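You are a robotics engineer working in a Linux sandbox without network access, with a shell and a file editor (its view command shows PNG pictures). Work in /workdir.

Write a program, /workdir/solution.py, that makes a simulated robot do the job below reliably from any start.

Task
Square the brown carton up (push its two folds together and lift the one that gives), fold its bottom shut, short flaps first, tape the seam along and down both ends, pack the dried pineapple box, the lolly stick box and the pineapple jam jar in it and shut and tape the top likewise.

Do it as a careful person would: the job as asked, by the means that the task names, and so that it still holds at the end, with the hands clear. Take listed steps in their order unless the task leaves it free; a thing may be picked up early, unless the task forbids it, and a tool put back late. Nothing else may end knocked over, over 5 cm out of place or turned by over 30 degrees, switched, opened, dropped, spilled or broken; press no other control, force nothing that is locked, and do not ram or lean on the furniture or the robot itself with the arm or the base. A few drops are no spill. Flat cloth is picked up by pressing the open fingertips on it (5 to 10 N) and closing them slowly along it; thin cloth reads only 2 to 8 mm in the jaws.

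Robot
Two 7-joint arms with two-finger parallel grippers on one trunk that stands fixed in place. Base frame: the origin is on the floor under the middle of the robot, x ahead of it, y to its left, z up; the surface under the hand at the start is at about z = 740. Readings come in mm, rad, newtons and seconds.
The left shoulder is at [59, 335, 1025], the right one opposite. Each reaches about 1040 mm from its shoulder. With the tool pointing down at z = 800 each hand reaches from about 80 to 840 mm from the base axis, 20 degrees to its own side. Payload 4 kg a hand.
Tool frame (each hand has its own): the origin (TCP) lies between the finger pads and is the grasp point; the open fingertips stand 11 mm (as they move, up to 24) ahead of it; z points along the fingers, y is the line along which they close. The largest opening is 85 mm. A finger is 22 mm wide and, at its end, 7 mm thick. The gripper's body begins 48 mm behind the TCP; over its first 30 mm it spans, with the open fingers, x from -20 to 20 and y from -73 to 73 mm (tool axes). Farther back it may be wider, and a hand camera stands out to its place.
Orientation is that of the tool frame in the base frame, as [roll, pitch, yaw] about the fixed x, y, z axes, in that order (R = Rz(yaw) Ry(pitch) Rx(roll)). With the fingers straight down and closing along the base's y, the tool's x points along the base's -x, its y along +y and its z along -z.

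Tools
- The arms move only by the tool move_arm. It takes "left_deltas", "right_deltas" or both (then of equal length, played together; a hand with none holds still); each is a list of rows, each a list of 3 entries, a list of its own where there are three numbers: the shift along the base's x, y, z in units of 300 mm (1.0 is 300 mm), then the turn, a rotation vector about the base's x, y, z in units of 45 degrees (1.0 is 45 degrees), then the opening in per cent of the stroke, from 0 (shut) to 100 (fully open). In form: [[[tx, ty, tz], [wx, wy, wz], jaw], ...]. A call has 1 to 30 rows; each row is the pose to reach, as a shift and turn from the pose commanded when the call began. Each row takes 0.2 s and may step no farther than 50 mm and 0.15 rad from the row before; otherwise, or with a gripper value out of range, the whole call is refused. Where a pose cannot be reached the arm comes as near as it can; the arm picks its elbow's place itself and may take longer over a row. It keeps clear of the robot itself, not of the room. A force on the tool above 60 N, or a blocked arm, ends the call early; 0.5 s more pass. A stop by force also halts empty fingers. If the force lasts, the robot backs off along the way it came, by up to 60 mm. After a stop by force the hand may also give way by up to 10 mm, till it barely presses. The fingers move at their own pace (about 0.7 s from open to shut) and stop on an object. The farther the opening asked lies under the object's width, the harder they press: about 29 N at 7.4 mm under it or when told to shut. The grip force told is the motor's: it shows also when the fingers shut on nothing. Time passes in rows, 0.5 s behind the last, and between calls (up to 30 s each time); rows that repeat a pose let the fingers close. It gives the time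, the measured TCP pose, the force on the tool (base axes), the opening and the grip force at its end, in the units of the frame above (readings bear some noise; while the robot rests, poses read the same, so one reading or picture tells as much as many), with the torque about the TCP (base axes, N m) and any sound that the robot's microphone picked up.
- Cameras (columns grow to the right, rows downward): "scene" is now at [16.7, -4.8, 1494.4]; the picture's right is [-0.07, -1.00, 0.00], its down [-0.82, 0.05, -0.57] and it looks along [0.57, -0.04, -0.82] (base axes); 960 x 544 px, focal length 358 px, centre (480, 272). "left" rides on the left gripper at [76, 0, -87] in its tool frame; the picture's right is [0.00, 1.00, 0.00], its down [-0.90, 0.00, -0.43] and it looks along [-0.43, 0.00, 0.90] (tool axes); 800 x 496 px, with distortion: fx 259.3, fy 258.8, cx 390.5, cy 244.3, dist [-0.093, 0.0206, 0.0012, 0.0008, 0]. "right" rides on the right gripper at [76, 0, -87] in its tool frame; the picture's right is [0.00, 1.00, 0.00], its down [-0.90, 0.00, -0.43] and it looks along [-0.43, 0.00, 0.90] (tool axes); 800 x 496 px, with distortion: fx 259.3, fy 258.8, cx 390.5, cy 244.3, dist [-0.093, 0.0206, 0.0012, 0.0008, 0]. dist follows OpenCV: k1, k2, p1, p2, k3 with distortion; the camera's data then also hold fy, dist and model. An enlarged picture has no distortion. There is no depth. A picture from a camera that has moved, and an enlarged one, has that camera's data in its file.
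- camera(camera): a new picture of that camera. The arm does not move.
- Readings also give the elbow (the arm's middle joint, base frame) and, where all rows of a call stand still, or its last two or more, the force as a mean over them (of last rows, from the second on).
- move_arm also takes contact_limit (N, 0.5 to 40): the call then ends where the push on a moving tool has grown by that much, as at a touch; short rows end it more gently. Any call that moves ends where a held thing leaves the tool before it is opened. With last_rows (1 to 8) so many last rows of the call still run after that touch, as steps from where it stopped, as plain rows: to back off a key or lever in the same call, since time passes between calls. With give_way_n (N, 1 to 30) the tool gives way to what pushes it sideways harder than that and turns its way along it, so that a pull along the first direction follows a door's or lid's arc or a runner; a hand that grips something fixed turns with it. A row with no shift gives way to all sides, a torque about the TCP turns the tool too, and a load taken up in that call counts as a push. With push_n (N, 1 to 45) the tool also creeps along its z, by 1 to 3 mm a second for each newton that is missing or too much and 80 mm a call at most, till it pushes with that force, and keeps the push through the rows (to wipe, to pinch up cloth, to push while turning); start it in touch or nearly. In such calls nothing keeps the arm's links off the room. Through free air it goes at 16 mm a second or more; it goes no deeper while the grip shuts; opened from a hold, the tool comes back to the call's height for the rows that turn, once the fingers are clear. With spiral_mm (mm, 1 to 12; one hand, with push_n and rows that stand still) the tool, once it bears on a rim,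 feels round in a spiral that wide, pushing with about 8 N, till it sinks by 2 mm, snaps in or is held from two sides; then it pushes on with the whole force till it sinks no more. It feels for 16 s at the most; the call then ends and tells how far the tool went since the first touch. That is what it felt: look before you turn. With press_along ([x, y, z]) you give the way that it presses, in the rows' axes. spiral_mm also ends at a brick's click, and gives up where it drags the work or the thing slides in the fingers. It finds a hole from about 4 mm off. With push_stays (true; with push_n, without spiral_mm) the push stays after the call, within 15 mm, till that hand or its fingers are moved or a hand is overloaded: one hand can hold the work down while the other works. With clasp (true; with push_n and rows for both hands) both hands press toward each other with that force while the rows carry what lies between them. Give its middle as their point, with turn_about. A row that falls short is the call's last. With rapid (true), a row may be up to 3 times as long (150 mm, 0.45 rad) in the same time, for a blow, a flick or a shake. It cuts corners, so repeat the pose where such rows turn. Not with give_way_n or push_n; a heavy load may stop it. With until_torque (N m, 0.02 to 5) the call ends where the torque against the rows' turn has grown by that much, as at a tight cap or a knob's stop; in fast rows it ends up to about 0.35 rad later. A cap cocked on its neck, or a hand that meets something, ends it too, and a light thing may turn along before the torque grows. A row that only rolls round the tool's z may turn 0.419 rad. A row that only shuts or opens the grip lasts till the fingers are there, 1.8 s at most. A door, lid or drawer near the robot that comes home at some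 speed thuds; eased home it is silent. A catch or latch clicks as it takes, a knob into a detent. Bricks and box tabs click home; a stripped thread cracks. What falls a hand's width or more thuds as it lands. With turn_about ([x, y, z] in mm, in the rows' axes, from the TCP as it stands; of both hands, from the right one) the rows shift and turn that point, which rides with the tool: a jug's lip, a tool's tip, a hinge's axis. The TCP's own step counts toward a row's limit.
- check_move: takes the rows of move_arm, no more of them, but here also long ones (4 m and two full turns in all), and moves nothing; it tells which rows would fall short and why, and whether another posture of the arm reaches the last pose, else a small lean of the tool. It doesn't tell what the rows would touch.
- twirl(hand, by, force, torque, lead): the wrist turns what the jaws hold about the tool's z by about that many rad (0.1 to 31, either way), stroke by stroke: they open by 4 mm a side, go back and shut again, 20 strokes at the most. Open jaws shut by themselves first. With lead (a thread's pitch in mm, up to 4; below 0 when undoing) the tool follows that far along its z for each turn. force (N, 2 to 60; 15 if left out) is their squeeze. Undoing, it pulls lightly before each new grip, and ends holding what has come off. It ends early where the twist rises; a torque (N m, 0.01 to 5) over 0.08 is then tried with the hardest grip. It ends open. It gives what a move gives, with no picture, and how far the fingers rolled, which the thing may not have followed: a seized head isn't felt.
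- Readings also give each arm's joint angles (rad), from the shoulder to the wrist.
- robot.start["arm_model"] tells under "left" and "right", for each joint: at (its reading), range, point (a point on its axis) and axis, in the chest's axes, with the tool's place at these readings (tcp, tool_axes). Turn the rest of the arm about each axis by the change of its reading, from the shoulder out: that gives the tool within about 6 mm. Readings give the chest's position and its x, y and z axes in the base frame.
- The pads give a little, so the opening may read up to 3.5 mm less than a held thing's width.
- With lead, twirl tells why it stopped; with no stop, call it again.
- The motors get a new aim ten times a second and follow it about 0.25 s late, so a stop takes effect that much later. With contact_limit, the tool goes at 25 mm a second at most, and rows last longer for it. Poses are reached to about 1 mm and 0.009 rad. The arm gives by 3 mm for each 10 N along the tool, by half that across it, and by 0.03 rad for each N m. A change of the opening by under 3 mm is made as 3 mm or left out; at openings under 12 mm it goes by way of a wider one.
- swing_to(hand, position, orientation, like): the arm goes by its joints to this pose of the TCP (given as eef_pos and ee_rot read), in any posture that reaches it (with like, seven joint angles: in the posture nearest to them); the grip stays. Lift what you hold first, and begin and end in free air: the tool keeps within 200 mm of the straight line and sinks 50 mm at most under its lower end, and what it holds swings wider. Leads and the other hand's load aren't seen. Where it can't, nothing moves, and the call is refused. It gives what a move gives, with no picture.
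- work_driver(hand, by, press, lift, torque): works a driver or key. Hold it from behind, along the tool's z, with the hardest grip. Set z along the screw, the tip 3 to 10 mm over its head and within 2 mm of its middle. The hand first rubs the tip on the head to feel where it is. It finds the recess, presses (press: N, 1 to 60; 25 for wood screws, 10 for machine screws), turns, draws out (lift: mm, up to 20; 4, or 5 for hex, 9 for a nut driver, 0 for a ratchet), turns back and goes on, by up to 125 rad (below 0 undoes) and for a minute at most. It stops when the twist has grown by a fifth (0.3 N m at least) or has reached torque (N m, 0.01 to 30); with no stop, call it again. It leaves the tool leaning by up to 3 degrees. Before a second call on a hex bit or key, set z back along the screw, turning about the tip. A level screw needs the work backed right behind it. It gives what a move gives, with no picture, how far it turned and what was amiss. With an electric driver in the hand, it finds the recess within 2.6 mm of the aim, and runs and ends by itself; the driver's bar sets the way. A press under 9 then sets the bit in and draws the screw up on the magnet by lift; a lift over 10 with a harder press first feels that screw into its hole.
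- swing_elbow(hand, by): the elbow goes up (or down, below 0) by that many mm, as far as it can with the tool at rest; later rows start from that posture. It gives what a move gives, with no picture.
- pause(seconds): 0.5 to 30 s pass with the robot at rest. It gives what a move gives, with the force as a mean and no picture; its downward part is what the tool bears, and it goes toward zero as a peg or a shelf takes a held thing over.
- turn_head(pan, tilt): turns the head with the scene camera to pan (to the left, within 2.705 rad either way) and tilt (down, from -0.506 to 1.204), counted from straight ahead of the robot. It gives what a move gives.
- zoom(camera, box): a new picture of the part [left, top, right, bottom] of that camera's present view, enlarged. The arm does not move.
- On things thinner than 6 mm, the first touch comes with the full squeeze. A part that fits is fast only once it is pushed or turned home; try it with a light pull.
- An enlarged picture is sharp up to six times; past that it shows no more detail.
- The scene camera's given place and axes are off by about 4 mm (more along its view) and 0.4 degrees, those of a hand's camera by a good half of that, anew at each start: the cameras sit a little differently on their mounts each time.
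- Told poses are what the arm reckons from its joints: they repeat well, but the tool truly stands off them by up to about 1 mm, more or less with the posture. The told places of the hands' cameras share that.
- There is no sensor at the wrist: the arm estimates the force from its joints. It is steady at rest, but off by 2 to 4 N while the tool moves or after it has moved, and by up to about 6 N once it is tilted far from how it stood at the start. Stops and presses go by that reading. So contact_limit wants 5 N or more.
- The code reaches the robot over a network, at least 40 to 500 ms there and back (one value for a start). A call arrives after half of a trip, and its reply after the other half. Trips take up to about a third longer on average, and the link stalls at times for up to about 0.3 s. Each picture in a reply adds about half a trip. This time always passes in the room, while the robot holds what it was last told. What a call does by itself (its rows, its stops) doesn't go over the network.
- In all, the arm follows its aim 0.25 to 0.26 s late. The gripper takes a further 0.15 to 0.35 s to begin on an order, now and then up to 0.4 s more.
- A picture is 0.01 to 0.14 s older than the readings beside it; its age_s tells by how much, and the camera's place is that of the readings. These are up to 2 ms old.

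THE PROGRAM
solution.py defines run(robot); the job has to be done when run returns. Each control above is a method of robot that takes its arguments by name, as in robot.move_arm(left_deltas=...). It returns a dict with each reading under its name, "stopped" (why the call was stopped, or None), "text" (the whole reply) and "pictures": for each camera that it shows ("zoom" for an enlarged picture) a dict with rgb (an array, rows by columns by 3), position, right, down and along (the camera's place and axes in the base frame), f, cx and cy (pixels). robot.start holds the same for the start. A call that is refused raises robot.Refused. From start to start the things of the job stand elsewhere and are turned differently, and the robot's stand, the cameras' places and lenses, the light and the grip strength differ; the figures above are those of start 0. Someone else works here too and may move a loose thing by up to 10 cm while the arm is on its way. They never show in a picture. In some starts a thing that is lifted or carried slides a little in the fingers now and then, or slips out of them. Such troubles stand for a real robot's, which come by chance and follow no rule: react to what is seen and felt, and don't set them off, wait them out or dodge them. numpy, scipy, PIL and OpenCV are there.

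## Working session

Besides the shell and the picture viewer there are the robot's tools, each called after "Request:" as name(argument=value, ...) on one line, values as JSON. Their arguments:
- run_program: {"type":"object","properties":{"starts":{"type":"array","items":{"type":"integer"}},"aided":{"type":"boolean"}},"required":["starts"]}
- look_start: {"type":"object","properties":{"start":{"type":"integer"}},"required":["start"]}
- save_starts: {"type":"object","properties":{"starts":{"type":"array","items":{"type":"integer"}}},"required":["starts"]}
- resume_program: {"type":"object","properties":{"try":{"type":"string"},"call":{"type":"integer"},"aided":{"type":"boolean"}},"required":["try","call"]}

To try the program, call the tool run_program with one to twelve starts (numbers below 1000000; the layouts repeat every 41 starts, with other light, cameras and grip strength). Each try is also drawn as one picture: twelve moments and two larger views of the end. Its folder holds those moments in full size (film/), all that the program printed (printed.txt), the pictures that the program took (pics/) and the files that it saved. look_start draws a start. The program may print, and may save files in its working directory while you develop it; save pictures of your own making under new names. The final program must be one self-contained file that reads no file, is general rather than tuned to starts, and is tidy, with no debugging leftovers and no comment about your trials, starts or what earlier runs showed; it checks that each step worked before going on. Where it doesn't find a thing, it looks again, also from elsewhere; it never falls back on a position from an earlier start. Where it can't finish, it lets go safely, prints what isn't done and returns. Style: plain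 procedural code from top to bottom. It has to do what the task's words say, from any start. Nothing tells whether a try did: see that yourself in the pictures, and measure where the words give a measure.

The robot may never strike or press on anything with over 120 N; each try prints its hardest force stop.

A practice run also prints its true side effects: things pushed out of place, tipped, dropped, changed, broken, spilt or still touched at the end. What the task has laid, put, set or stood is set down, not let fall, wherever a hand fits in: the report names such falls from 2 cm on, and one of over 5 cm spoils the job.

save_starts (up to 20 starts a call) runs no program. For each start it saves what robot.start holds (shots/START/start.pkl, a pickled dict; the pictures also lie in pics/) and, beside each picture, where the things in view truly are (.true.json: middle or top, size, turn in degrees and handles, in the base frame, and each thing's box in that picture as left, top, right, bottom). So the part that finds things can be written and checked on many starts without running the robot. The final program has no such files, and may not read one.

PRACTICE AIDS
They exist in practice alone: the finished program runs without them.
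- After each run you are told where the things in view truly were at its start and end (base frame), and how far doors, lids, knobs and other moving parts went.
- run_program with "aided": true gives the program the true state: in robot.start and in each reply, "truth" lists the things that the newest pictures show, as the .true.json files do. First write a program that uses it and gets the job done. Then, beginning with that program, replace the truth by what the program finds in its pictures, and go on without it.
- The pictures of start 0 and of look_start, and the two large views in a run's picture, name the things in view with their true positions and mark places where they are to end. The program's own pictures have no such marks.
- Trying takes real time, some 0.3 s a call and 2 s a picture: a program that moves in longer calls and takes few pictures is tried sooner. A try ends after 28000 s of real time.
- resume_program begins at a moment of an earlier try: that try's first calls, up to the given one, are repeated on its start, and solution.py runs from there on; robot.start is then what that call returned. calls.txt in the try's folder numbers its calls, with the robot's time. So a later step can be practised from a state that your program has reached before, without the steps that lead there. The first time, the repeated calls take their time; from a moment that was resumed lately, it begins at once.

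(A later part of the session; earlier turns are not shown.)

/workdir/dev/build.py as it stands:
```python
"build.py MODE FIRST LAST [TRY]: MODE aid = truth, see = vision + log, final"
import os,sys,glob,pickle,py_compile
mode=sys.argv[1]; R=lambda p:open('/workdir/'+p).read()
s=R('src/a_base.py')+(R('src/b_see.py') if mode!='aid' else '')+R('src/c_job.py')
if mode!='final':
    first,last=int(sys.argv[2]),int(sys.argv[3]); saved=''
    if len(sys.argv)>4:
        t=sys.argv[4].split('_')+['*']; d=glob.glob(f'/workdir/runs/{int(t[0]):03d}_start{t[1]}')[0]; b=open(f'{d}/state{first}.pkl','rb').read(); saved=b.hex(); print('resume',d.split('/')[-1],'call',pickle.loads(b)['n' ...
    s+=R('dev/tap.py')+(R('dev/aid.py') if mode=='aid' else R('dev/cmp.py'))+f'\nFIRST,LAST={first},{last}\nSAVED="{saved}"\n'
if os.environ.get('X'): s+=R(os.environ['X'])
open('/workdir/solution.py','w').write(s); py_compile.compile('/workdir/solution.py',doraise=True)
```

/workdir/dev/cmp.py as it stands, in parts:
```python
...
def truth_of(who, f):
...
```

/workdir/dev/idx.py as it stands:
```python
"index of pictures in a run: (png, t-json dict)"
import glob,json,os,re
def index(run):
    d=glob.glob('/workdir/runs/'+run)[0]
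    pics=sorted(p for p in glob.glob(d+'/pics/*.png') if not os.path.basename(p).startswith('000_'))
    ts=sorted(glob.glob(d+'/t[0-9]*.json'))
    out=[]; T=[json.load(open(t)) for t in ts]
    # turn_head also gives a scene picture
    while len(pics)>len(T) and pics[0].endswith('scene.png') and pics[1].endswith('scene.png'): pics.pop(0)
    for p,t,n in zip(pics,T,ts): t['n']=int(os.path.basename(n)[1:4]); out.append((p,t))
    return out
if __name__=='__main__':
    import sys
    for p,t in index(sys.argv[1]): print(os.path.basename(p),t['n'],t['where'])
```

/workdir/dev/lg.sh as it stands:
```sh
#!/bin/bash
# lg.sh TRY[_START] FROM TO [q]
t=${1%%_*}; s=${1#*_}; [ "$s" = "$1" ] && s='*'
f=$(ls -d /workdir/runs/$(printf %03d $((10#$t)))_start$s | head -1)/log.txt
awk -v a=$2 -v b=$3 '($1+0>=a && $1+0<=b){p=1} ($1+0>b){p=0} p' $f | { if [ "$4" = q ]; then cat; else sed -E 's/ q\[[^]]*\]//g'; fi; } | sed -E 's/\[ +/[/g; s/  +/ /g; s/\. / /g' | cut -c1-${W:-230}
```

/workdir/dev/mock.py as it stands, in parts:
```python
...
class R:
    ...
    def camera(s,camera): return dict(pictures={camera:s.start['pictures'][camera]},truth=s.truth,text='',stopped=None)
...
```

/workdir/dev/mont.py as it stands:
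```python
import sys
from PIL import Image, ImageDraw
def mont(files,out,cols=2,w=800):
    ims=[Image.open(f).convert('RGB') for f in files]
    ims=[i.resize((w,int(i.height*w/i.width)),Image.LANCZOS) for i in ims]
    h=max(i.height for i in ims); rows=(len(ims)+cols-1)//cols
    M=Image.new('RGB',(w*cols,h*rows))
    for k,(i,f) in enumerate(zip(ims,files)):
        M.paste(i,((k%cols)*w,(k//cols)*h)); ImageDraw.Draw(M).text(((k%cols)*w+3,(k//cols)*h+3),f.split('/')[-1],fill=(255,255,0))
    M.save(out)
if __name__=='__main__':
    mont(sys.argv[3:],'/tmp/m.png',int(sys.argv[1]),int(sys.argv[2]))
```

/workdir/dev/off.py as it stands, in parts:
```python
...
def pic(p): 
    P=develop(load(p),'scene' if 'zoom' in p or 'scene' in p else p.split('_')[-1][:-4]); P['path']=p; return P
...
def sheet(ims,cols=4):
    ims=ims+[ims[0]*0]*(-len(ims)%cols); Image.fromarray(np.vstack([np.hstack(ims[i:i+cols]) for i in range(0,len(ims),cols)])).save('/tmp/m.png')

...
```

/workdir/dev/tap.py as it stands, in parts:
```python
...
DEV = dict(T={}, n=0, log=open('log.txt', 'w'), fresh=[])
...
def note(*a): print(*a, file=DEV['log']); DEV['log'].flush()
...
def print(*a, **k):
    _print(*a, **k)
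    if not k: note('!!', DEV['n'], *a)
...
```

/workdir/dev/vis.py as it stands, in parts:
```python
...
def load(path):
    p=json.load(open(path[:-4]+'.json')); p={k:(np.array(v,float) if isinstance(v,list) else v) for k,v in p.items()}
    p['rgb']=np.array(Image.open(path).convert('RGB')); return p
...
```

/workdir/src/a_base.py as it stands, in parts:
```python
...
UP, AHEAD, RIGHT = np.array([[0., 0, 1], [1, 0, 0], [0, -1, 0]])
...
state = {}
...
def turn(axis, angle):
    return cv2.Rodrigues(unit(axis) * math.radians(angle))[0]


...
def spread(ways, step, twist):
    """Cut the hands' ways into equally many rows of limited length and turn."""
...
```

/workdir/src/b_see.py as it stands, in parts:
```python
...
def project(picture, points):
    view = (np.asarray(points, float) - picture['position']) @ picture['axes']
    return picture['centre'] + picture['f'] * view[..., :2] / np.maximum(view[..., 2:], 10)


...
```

```bash
cd /workdir && for s in 052_start2 052_start30 053_start10{0,1,2,3,4,5}; do echo -n "$s: "; grep "FIT tape_half measure_hang" runs/$s/log.txt | python3 -c "
import sys,re,numpy as np
for l in sys.stdin:
    a=[np.array(x.split(),float) for x in re.findall(r'\[([^]]*)\]',l)]; print((a[0]-a[1]).round().astype(int),end=' ')
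print()"; done
cat > dev/x.py <<'E'

_move = move
def move(left=None, right=None, **k):
    if k.get('twist') == 4 and left is None and isinstance(right, list) and len(right) == 4:
        rows = spread({'right': right}, 18, 4)['right']
        for i in range(0, len(rows), 3):
            _move(right=rows[i:i + 3], **k); state['robot'].camera(camera='right')
            note(DEV['n'], 'HANG', i, truth_of('hang', None), DEV['T']['red tape gun']['centre'], 'red tape gun' in DEV['fresh'])
        raise SystemExit
    return _move(left, right, **k)
E
X=dev/x.py python3 dev/build.py see 7 7 53_100
```

```text
052_start2: [ 114 -127   -8] [ 113 -127   -9] 
052_start30: [ 110 -127   -6] 
053_start100: [ 111 -128   -7] [ 108 -126   -3] 
053_start101: [ 109 -128   -6] [ 108 -129   -3] [ 108 -129   -4] [ 108 -129   -4] 
053_start102: [ 108 -125   -7] [ 113 -124   -8] [ 109 -124   -7] [ 114 -124   -6] 
053_start103: [ 113 -127   -7] [ 114 -128   -7] [ 108 -128   -6] [ 112 -126   -6] 
053_start104: [ 113 -125  -10] [ 112 -125   -8] [ 112 -125   -8] [ 111 -126   -8] 
053_start105: [ 113 -125   -8] [ 115 -125   -7] [ 113 -126   -6] [ 114 -125   -8] 
resume 053_start100 call 149
```

Request:
resume_program(try="053_start100", call=149, aided=true)

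```text
start 100: the program ran to its end; ended at 487 s after 90 calls; force stops 0; side effects: none; picture: runs/054_start100/film.png
truly, at the start (base frame, mm): brown carton middle [427.0, -37.0, 742.0], turned -80.0 degrees; dried pineapple box middle [418.0, 262.0, 764.0], turned 159.0 degrees; brown carton inside top [386.0, -44.0, 823.0], turned -80.0 degrees; lolly stick box middle [448.0, 342.0, 759.0], turned 159.0 degrees; pineapple jam jar middle [390.0, 187.0, 774.0], turned 159.0 degrees; brown carton front top flap middle [515.0, -22.0, 742.0], turned to 0.0 degrees (shut 90.0, open 0.0); brown carton back top flap middle [542.0, -179.0, 751.0], turned to 0.0 degrees (shut 90.0, open 0.0); brown carton left top flap middle [506.0, 7.0, 748.0], turned to 0.0 degrees (shut 90.0, open 0.0); teal goods tray middle [419.0, 267.0, 745.0], turned 159.0 degrees; brown carton back wall middle [455.0, -194.0, 751.0], turned to 178.0 degrees (shut 90.0, open 0.0); brown carton left wall middle [422.0, -7.0, 748.0], turned to 2.0 degrees (shut 90.0, open 0.0); carton leaflet middle [765.0, -138.0, 873.0], turned -90.0 degrees; brown carton left bottom flap middle [339.0, -22.0, 748.0], turned to 0.0 degrees (shut 90.0, open 0.0); brown carton front bottom flap middle [340.0, -52.0, 742.0], turned to 0.0 degrees (shut 90.0, open 0.0); brown carton back bottom flap middle [367.0, -210.0, 751.0], turned to 0.0 degrees (shut 90.0, open 0.0)
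truly, at the end (base frame, mm): brown carton middle [512.0, -202.0, 869.0], turned 90.0 degrees; dried pineapple box middle [418.0, 262.0, 764.0], turned 159.0 degrees; brown carton inside top [430.0, -202.0, 911.0], turned 90.0 degrees; lolly stick box middle [448.0, 342.0, 759.0], turned 159.0 degrees; pineapple jam jar middle [390.0, 187.0, 774.0], turned 159.0 degrees; brown carton left bottom flap middle [431.0, -270.0, 913.0], turned to 90.0 degrees (shut 90.0, open 0.0); brown carton left wall middle [430.0, -311.0, 869.0], turned to 87.7 degrees (shut 90.0, open 0.0); brown carton front bottom flap middle [471.0, -202.0, 917.0], turned to 90.3 degrees (shut 90.0, open 0.0); brown carton back bottom flap middle [389.0, -196.0, 917.0], turned to 90.3 degrees (shut 90.0, open 0.0); red tape gun middle [569.0, -352.0, 805.0], turned -171.0 degrees; brown carton left top flap middle [430.0, -310.0, 784.0], turned to 1.0 degrees (shut 90.0, open 0.0); brown carton back wall middle [348.0, -196.0, 869.0], turned to 92.3 degrees (shut 90.0, open 0.0); brown carton right bottom flap middle [428.0, -128.0, 913.0], turned to 90.0 degrees (shut 90.0, open 0.0); teal goods tray middle [419.0, 267.0, 745.0], turned 159.0 degrees; brown carton front top flap middle [511.0, -202.0, 780.0], turned to 1.4 degrees (shut 90.0, open 0.0); brown carton back top flap middle [348.0, -196.0, 780.0], turned to -0.1 degrees (shut 90.0, open 0.0)
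truly, parts that move: brown carton front top flap turns from 90 (shut) to 0 (open) degrees: 0 at the start, -1.1 to 2 on the way, 1.4 at the end; brown carton back top flap turns from 90 (shut) to 0 (open) degrees: 0 at the start, -0.8 to 2.7 on the way, -0.1 at the end; brown carton left top flap turns from 90 (shut) to 0 (open) degrees: 0 at the start, 0 to 1 on the way, 1 at the end; brown carton back wall turns from 90 (shut) to 0 (open) degrees: 178 at the start, 49.6 to 178 on the way, 92.3 at the end; brown carton left wall turns from 90 (shut) to 0 (open) degrees: 2 at the start, 2 to 130.4 on the way, 87.7 at the end; brown carton left bottom flap turns from 90 (shut) to 0 (open) degrees: 0 at the start, 0 to 93.9 on the way, 90 at the end; brown carton front bottom flap turns from 90 (shut) to 0 (open) degrees: 0 at the start, 0 to 90.4 on the way, 90.3 at the end; brown carton back bottom flap turns from 90 (shut) to 0 (open) degrees: 0 at the start, 0 to 90.3 on the way, 90.3 at the end
While trying to tape the bottom to the other end: stopped in row 3 (right hand): the held thing left the tool
While trying to tape the bottom to the other end: the tape gun is not to be found
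While trying to tape the bottom to the other end: the tape gun is not to be found
While trying to tape the bottom to the other end: the tape gun is not to be found
While trying to tape the bottom to the other end: the tape gun is not to be found
GAVE UP 7 238 C[ 430. -199.  869.] y90 t90 p88 bb90 fb90 lb90 rb90
```

```bash
cd /workdir && dev/lg.sh 54_100 155 190 | cut -c1-200 | sed -E 's/C\[[^|]*\|/|/' | head -50
```

```text
155 t370 move_ seize_gun:626 |r [332 -614 787] F[-2 0 0] o60.3/0
156 t371 move_ seize_gun:628 |r [332 -614 787] F[-2 0 2] o21.9/31
157 t372 move_ slide_gun:640 |r [346 -615 786] F[-2 1 -2] o21.9/31
158 t374 move_ lift_gun:680 |r [346 -615 786] F[-1 1 -2] o21.9/10
159 t380 move_ lift_gun:685 |r [514 -615 1060] F[-1 0 -5] o21.9/10
160 t383 move_ lift_gun:687 |r [514 -616 1059] F[-1 0 -8] o21.9/10
161 t384 move_ lift_gun:688 |r [513 -615 1060] F[-1 0 -8] o21.9/30
162 FIT lift_gun measure_hang [108.8 -128.1 -6.8] q0.86 err[0.6 -0.8 -2.2]
163 FIT tape_half find_carton [430.9 -198.3 -91.1] q0.98 err[0.9 0.7 -1.1]
164 t390 move_ tape_half:986 |l [433 -109 1005] F[1 -3 2] o85.2/0
165 FIT tape_half check_unmoved [430.9 -198.3 -91.1] q0.93 err[0.9 0.7 -1.1]
166 t392 move_ tape_half:988 |l [434 -109 933] F[0 4 27] o85.5/0
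167 t396 move_ tape_half:993 |r [418 -556 1236] F[-1 1 -7] o21.9/30
168 FIT tape_half measure_hang [109 -127.2 -7.3] q0.82 err[0.5 -0.6 -2.5]
169 t400 move_ tape_half:996 |r [424 -195 1213] F[-1 0 -6] o21.9/30
170 t403 move_ press_on:971 |r [424 -195 1200] F[-2 2 -5] o21.9/30 heard: rip stopped in row 12 (right hand): the force on the tool changed by as muc
171 t404 move_ press_on:973 |l [434 -110 933] F[0 3 29] o85.5/0 |r [423 -196 1200] F[-2 1 3] o21.9/30
172 t409 move_ tape_half:998 |r [421 -315 1201] F[-3 3 3] o21.9/30 heard: rip, rip, rip, rip
173 t410 move_ tape_half:1001 |r [421 -361 1204] F[0 2 -6] o21.9/30
174 HANG 0 [108.2 -126.9 -5.5] [429.0, -313.0, 1085.0] True
175 t412 move_ tape_half:1001 |r [420 -413 1190] F[-2 2 -6] o21.9/29
176 HANG 3 [108.4 -127.1 -5.7] [428.0, -345.0, 1082.0] True
177 t413 move_ tape_half:1001 |r [419 -465 1178] F[-1 2 -6] o21.9/30
178 HANG 6 [109 -127.4 -6 ] [426.0, -380.0, 1082.0] True
179 t414 move_ tape_half:1001 |r [418 -501 1142] F[-1 1 -6] o21.9/30
180 HANG 9 [108.6 -127.2 -5.7] [426.0, -401.0, 1062.0] True
181 t416 move_ tape_half:1001 |r [417 -538 1104] F[-1 0 -4] o21.9/30
182 HANG 12 [108.4 -127.3 -5 ] [426.0, -425.0, 1044.0] True
183 t417 move_ tape_half:1001 |r [417 -567 1065] F[-1 0 -5] o21.9/29
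184 HANG 15 [108.3 -127.1 -5.1] [426.0, -446.0, 1025.0] True
185 t419 move_ tape_half:1001 |r [417 -584 1017] F[0 1 -1] o0.0/22 heard: snap, thud stopped in row 3 (right hand): the held thing left the tool; the c
!! 185 While trying to tape the bottom to the other end: stopped in row 3 (right hand): the held thing left the tool
186 t421 move_ let_go:1103 |l [435 -110 1059] F[1 -3 1] o85.2/0
187 t425 move_ rest:255 |l [441 445 1102] F[-2 -1 2] o85.2/0
188 t427 move_ let_go:1105 |r [416 -584 1018] F[0 1 0] o0.0/23
189 t428 move_ let_go:1113 |r [416 -584 1060] F[-1 1 -2] o0.0/22
190 t431 move_ rest:255 |r [440 -447 1103] F[0 0 -1] o0.0/22
```

View /workdir/runs/054_start100/film.png

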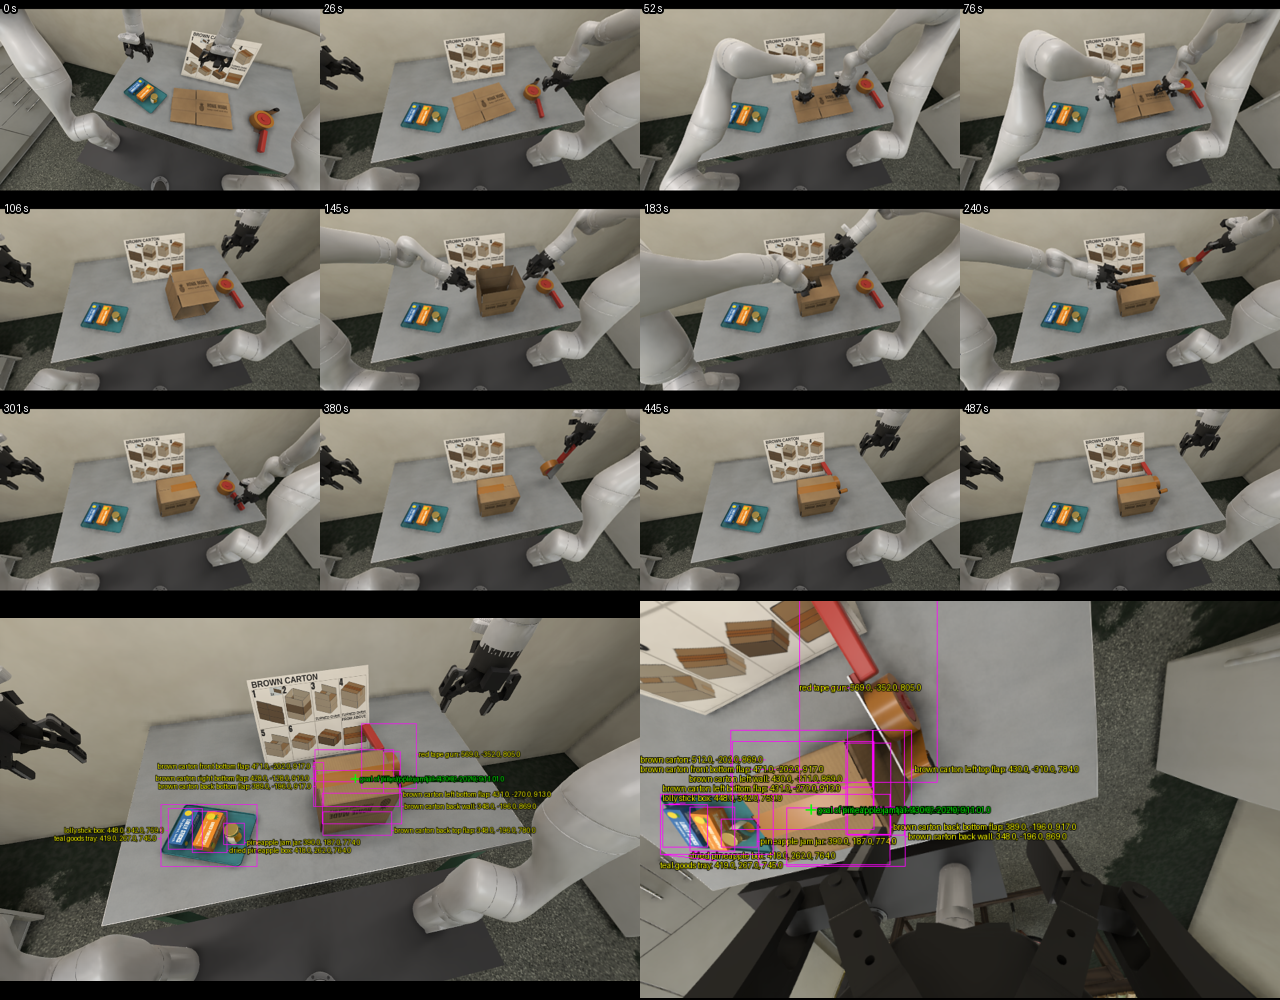

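```bash
cd /workdir; python3 - <<'E'
import sys,glob,json; sys.path.insert(0,'dev')
for r in ('051_start30','051_start35','052_start30','053_start100','054_start100'):
    f=sorted(glob.glob(f'runs/{r}/t[0-9]*.json'))[-1]; t=json.load(open(f))
    n='pineapple jam jar' if r=='051_start30' else 'red tape gun'
    print(r,t['all'][n])
f=sorted(glob.glob('runs/053_start101/t[0-9]*.json'))[-1]; t=json.load(open(f)); print(t['all']['red tape gun'])
E
ls runs/051_start30/film runs/054_start100/pics | tail -30 | tr '\n' ' '; python3 dev/mont.py 2 760 $(ls runs/051_start30/pics/*scene.png | tail -1) $(ls runs/051_start35/pics/*scene.png | tail -1) $(ls runs/054_start100/pics/*right.png | tail -1) $(ls runs/054_start100/pics/*zoom.png | tail -2 | head -1)  $(ls runs/053_start100/pics/*right.png | tail -1) $(ls runs/053_start100/pics/*zoom.png | tail -1)
```

```text
051_start30 {'name': 'pineapple jam jar', 'centre': [411.0, 108.0, 774.0], 'size': [52.0, 52.0, 60.0], 'yaw': 141.0, 'tilt': 0, 'foot_top_z': [744.0, 804.0]}
051_start35 {'name': 'red tape gun', 'centre': [474.0, -615.0, 769.0], 'size': [307.0, 125.0, 58.0], 'yaw': -13.0, 'tilt': 0, 'foot_top_z': [740.0, 798.0], 'handles': [[379.0, -611.0, 769.0]]}
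052_start30 {'name': 'red tape gun', 'centre': [460.0, -507.0, 767.0], 'size': [307.0, 125.0, 58.0], 'yaw': 133.0, 'tilt': 176, 'foot_top_z': [727.0, 807.0], 'handles': [[511.0, -587.0, 761.0]]}
053_start100 {'name': 'red tape gun', 'centre': [450.0, -480.0, 767.0], 'size': [307.0, 125.0, 58.0], 'yaw': 118.0, 'tilt': 176, 'foot_top_z': [727.0, 808.0], 'handles': [[479.0, -571.0, 761.0]]}
054_start100 {'name': 'red tape gun', 'centre': [569.0, -352.0, 805.0], 'size': [307.0, 125.0, 58.0], 'yaw': -171.0, 'tilt': 90, 'foot_top_z': [733.0, 878.0], 'handles': [[660.0, -338.0, 829.0]]}
{'name': 'red tape gun', 'centre': [443.0, -446.0, 769.0], 'size': [307.0, 125.0, 58.0], 'yaw': 18.0, 'tilt': 0, 'foot_top_z': [740.0, 798.0], 'handles': [[359.0, -490.0, 769.0]]}
242_zoom.json 242_zoom.png 243_scene.json 243_scene.png 244_zoom.json 244_zoom.png 246_right.json 246_right.png 253_zoom.json 253_zoom.png 254_zoom.json 254_zoom.png 255_scene.json 255_scene.png 256_zoom.json 256_zoom.png 258_right.json 258_right.png 265_zoom.json 265_zoom.png 266_zoom.json 266_zoom.png 267_scene.json 267_scene.png 268_zoom.json 268_zoom.png 270_right.json 270_right.png 277_scene.json 277_scene.png 
```

View /tmp/m.png

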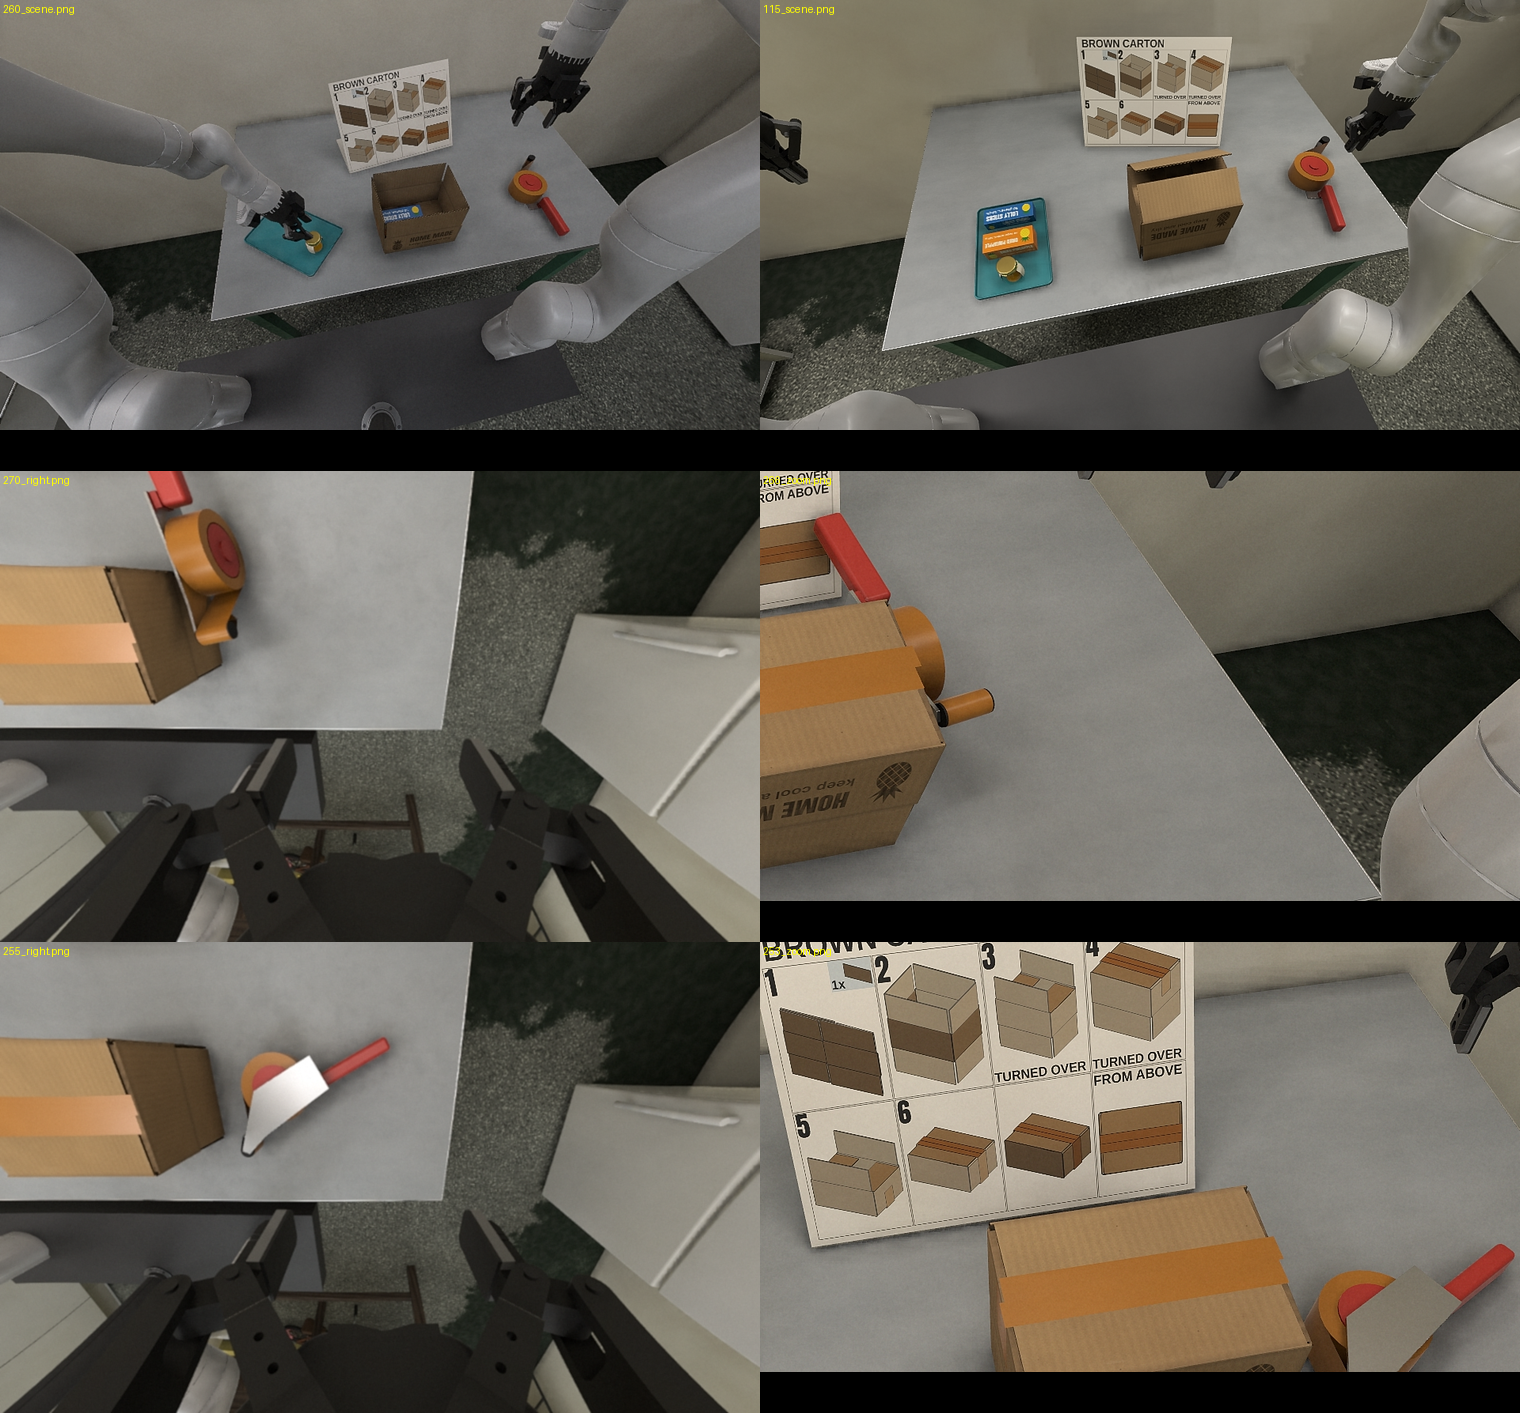

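```bash
cd /workdir && cat > /tmp/t2.py <<'E'
exec(open('/workdir/dev/off.py').read())
I=index('053_start100')
ims=[]
for p,t in [x for x in I if 'right' in x[0]][-1:]+[x for x in I if 'zoom' in x[0]][-2:-1]:
    g=t['all']['red tape gun']; A=turn(UP,g['yaw'])@turn([0,1,0],-3.7)@turn(AHEAD,180); P=pic(p)
    uu,vv=np.meshgrid(np.arange(-170,170,.5),np.arange(90,-90,-.5))
    pts=np.array(g['centre'])+np.stack([uu,vv,uu*0-28],-1)@A.T
    im=cv2.remap((np.clip(cv2.cvtColor(P['pixels'],cv2.COLOR_HSV2RGB),0,1)*255).astype(np.uint8),project(P,pts).astype(np.float32),None,cv2.INTER_LINEAR)
    for u in range(-150,170,50): cv2.line(im,((u+170)*2,0),((u+170)*2,360),(0,255,0),1); cv2.putText(im,str(u),((u+170)*2,12),0,.4,(0,0,255))
    for v in range(-50,90,50): cv2.line(im,(0,(90-v)*2),(680,(90-v)*2),(0,255,0),1); cv2.putText(im,str(v),(0,(90-v)*2),0,.4,(0,0,255))
    ims.append(im)
sheet(ims,2)
E
python3 /tmp/t2.py; python3 -c "
import pickle; s=pickle.load(open('/workdir/shots/0/start.pkl','rb')); print(s['arm_model']['right']['range'], s['arm_model']['left']['range'])"; dev/lg.sh 53_101 1 500 q | grep "seize_gun:626" | sed -E 's/.*\|r/r/' | cut -c1-100
```

```text
[[-3.05433, 3.05433], [-2.19911, 2.19911], [-3.05433, 3.05433], [0.03491, 2.53073], [-3.05433, 3.05433], [-2.04204, 2.04204], [-3.05433, 3.05433]] [[-3.05433, 3.05433], [-2.19911, 2.19911], [-3.05433, 3.05433], [0.03491, 2.53073], [-3.05433, 3.05433], [-2.04204, 2.04204], [-3.05433, 3.05433]]
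r [348 -495 786] F[0 0 1] o60.5/0 q[-0.5 0.5 0 2.2 -0 0.4 0.8]
r [343 -616 787] F[1 1 0] o60.5/0 q[-0.8 0.6 -0 2 0 0.5 0.8]
r [330 -616 788] F[3 1 2] o60.5/0 q[-0.9 0.6 -0.1 2 0.1 0.5 0.7]
r [328 -616 787] F[0 1 1] o60.7/0 q[-0.9 0.6 -0.1 2 0.1 0.5 0.8]
r [330 -615 788] F[0 0 0] o60.5/0 q[-0.8 0.6 0 2 -0 0.5 0.8]
r [330 -615 787] F[1 2 1] o60.5/0 q[-0.8 0.6 0 2 -0 0.5 0.9]
```

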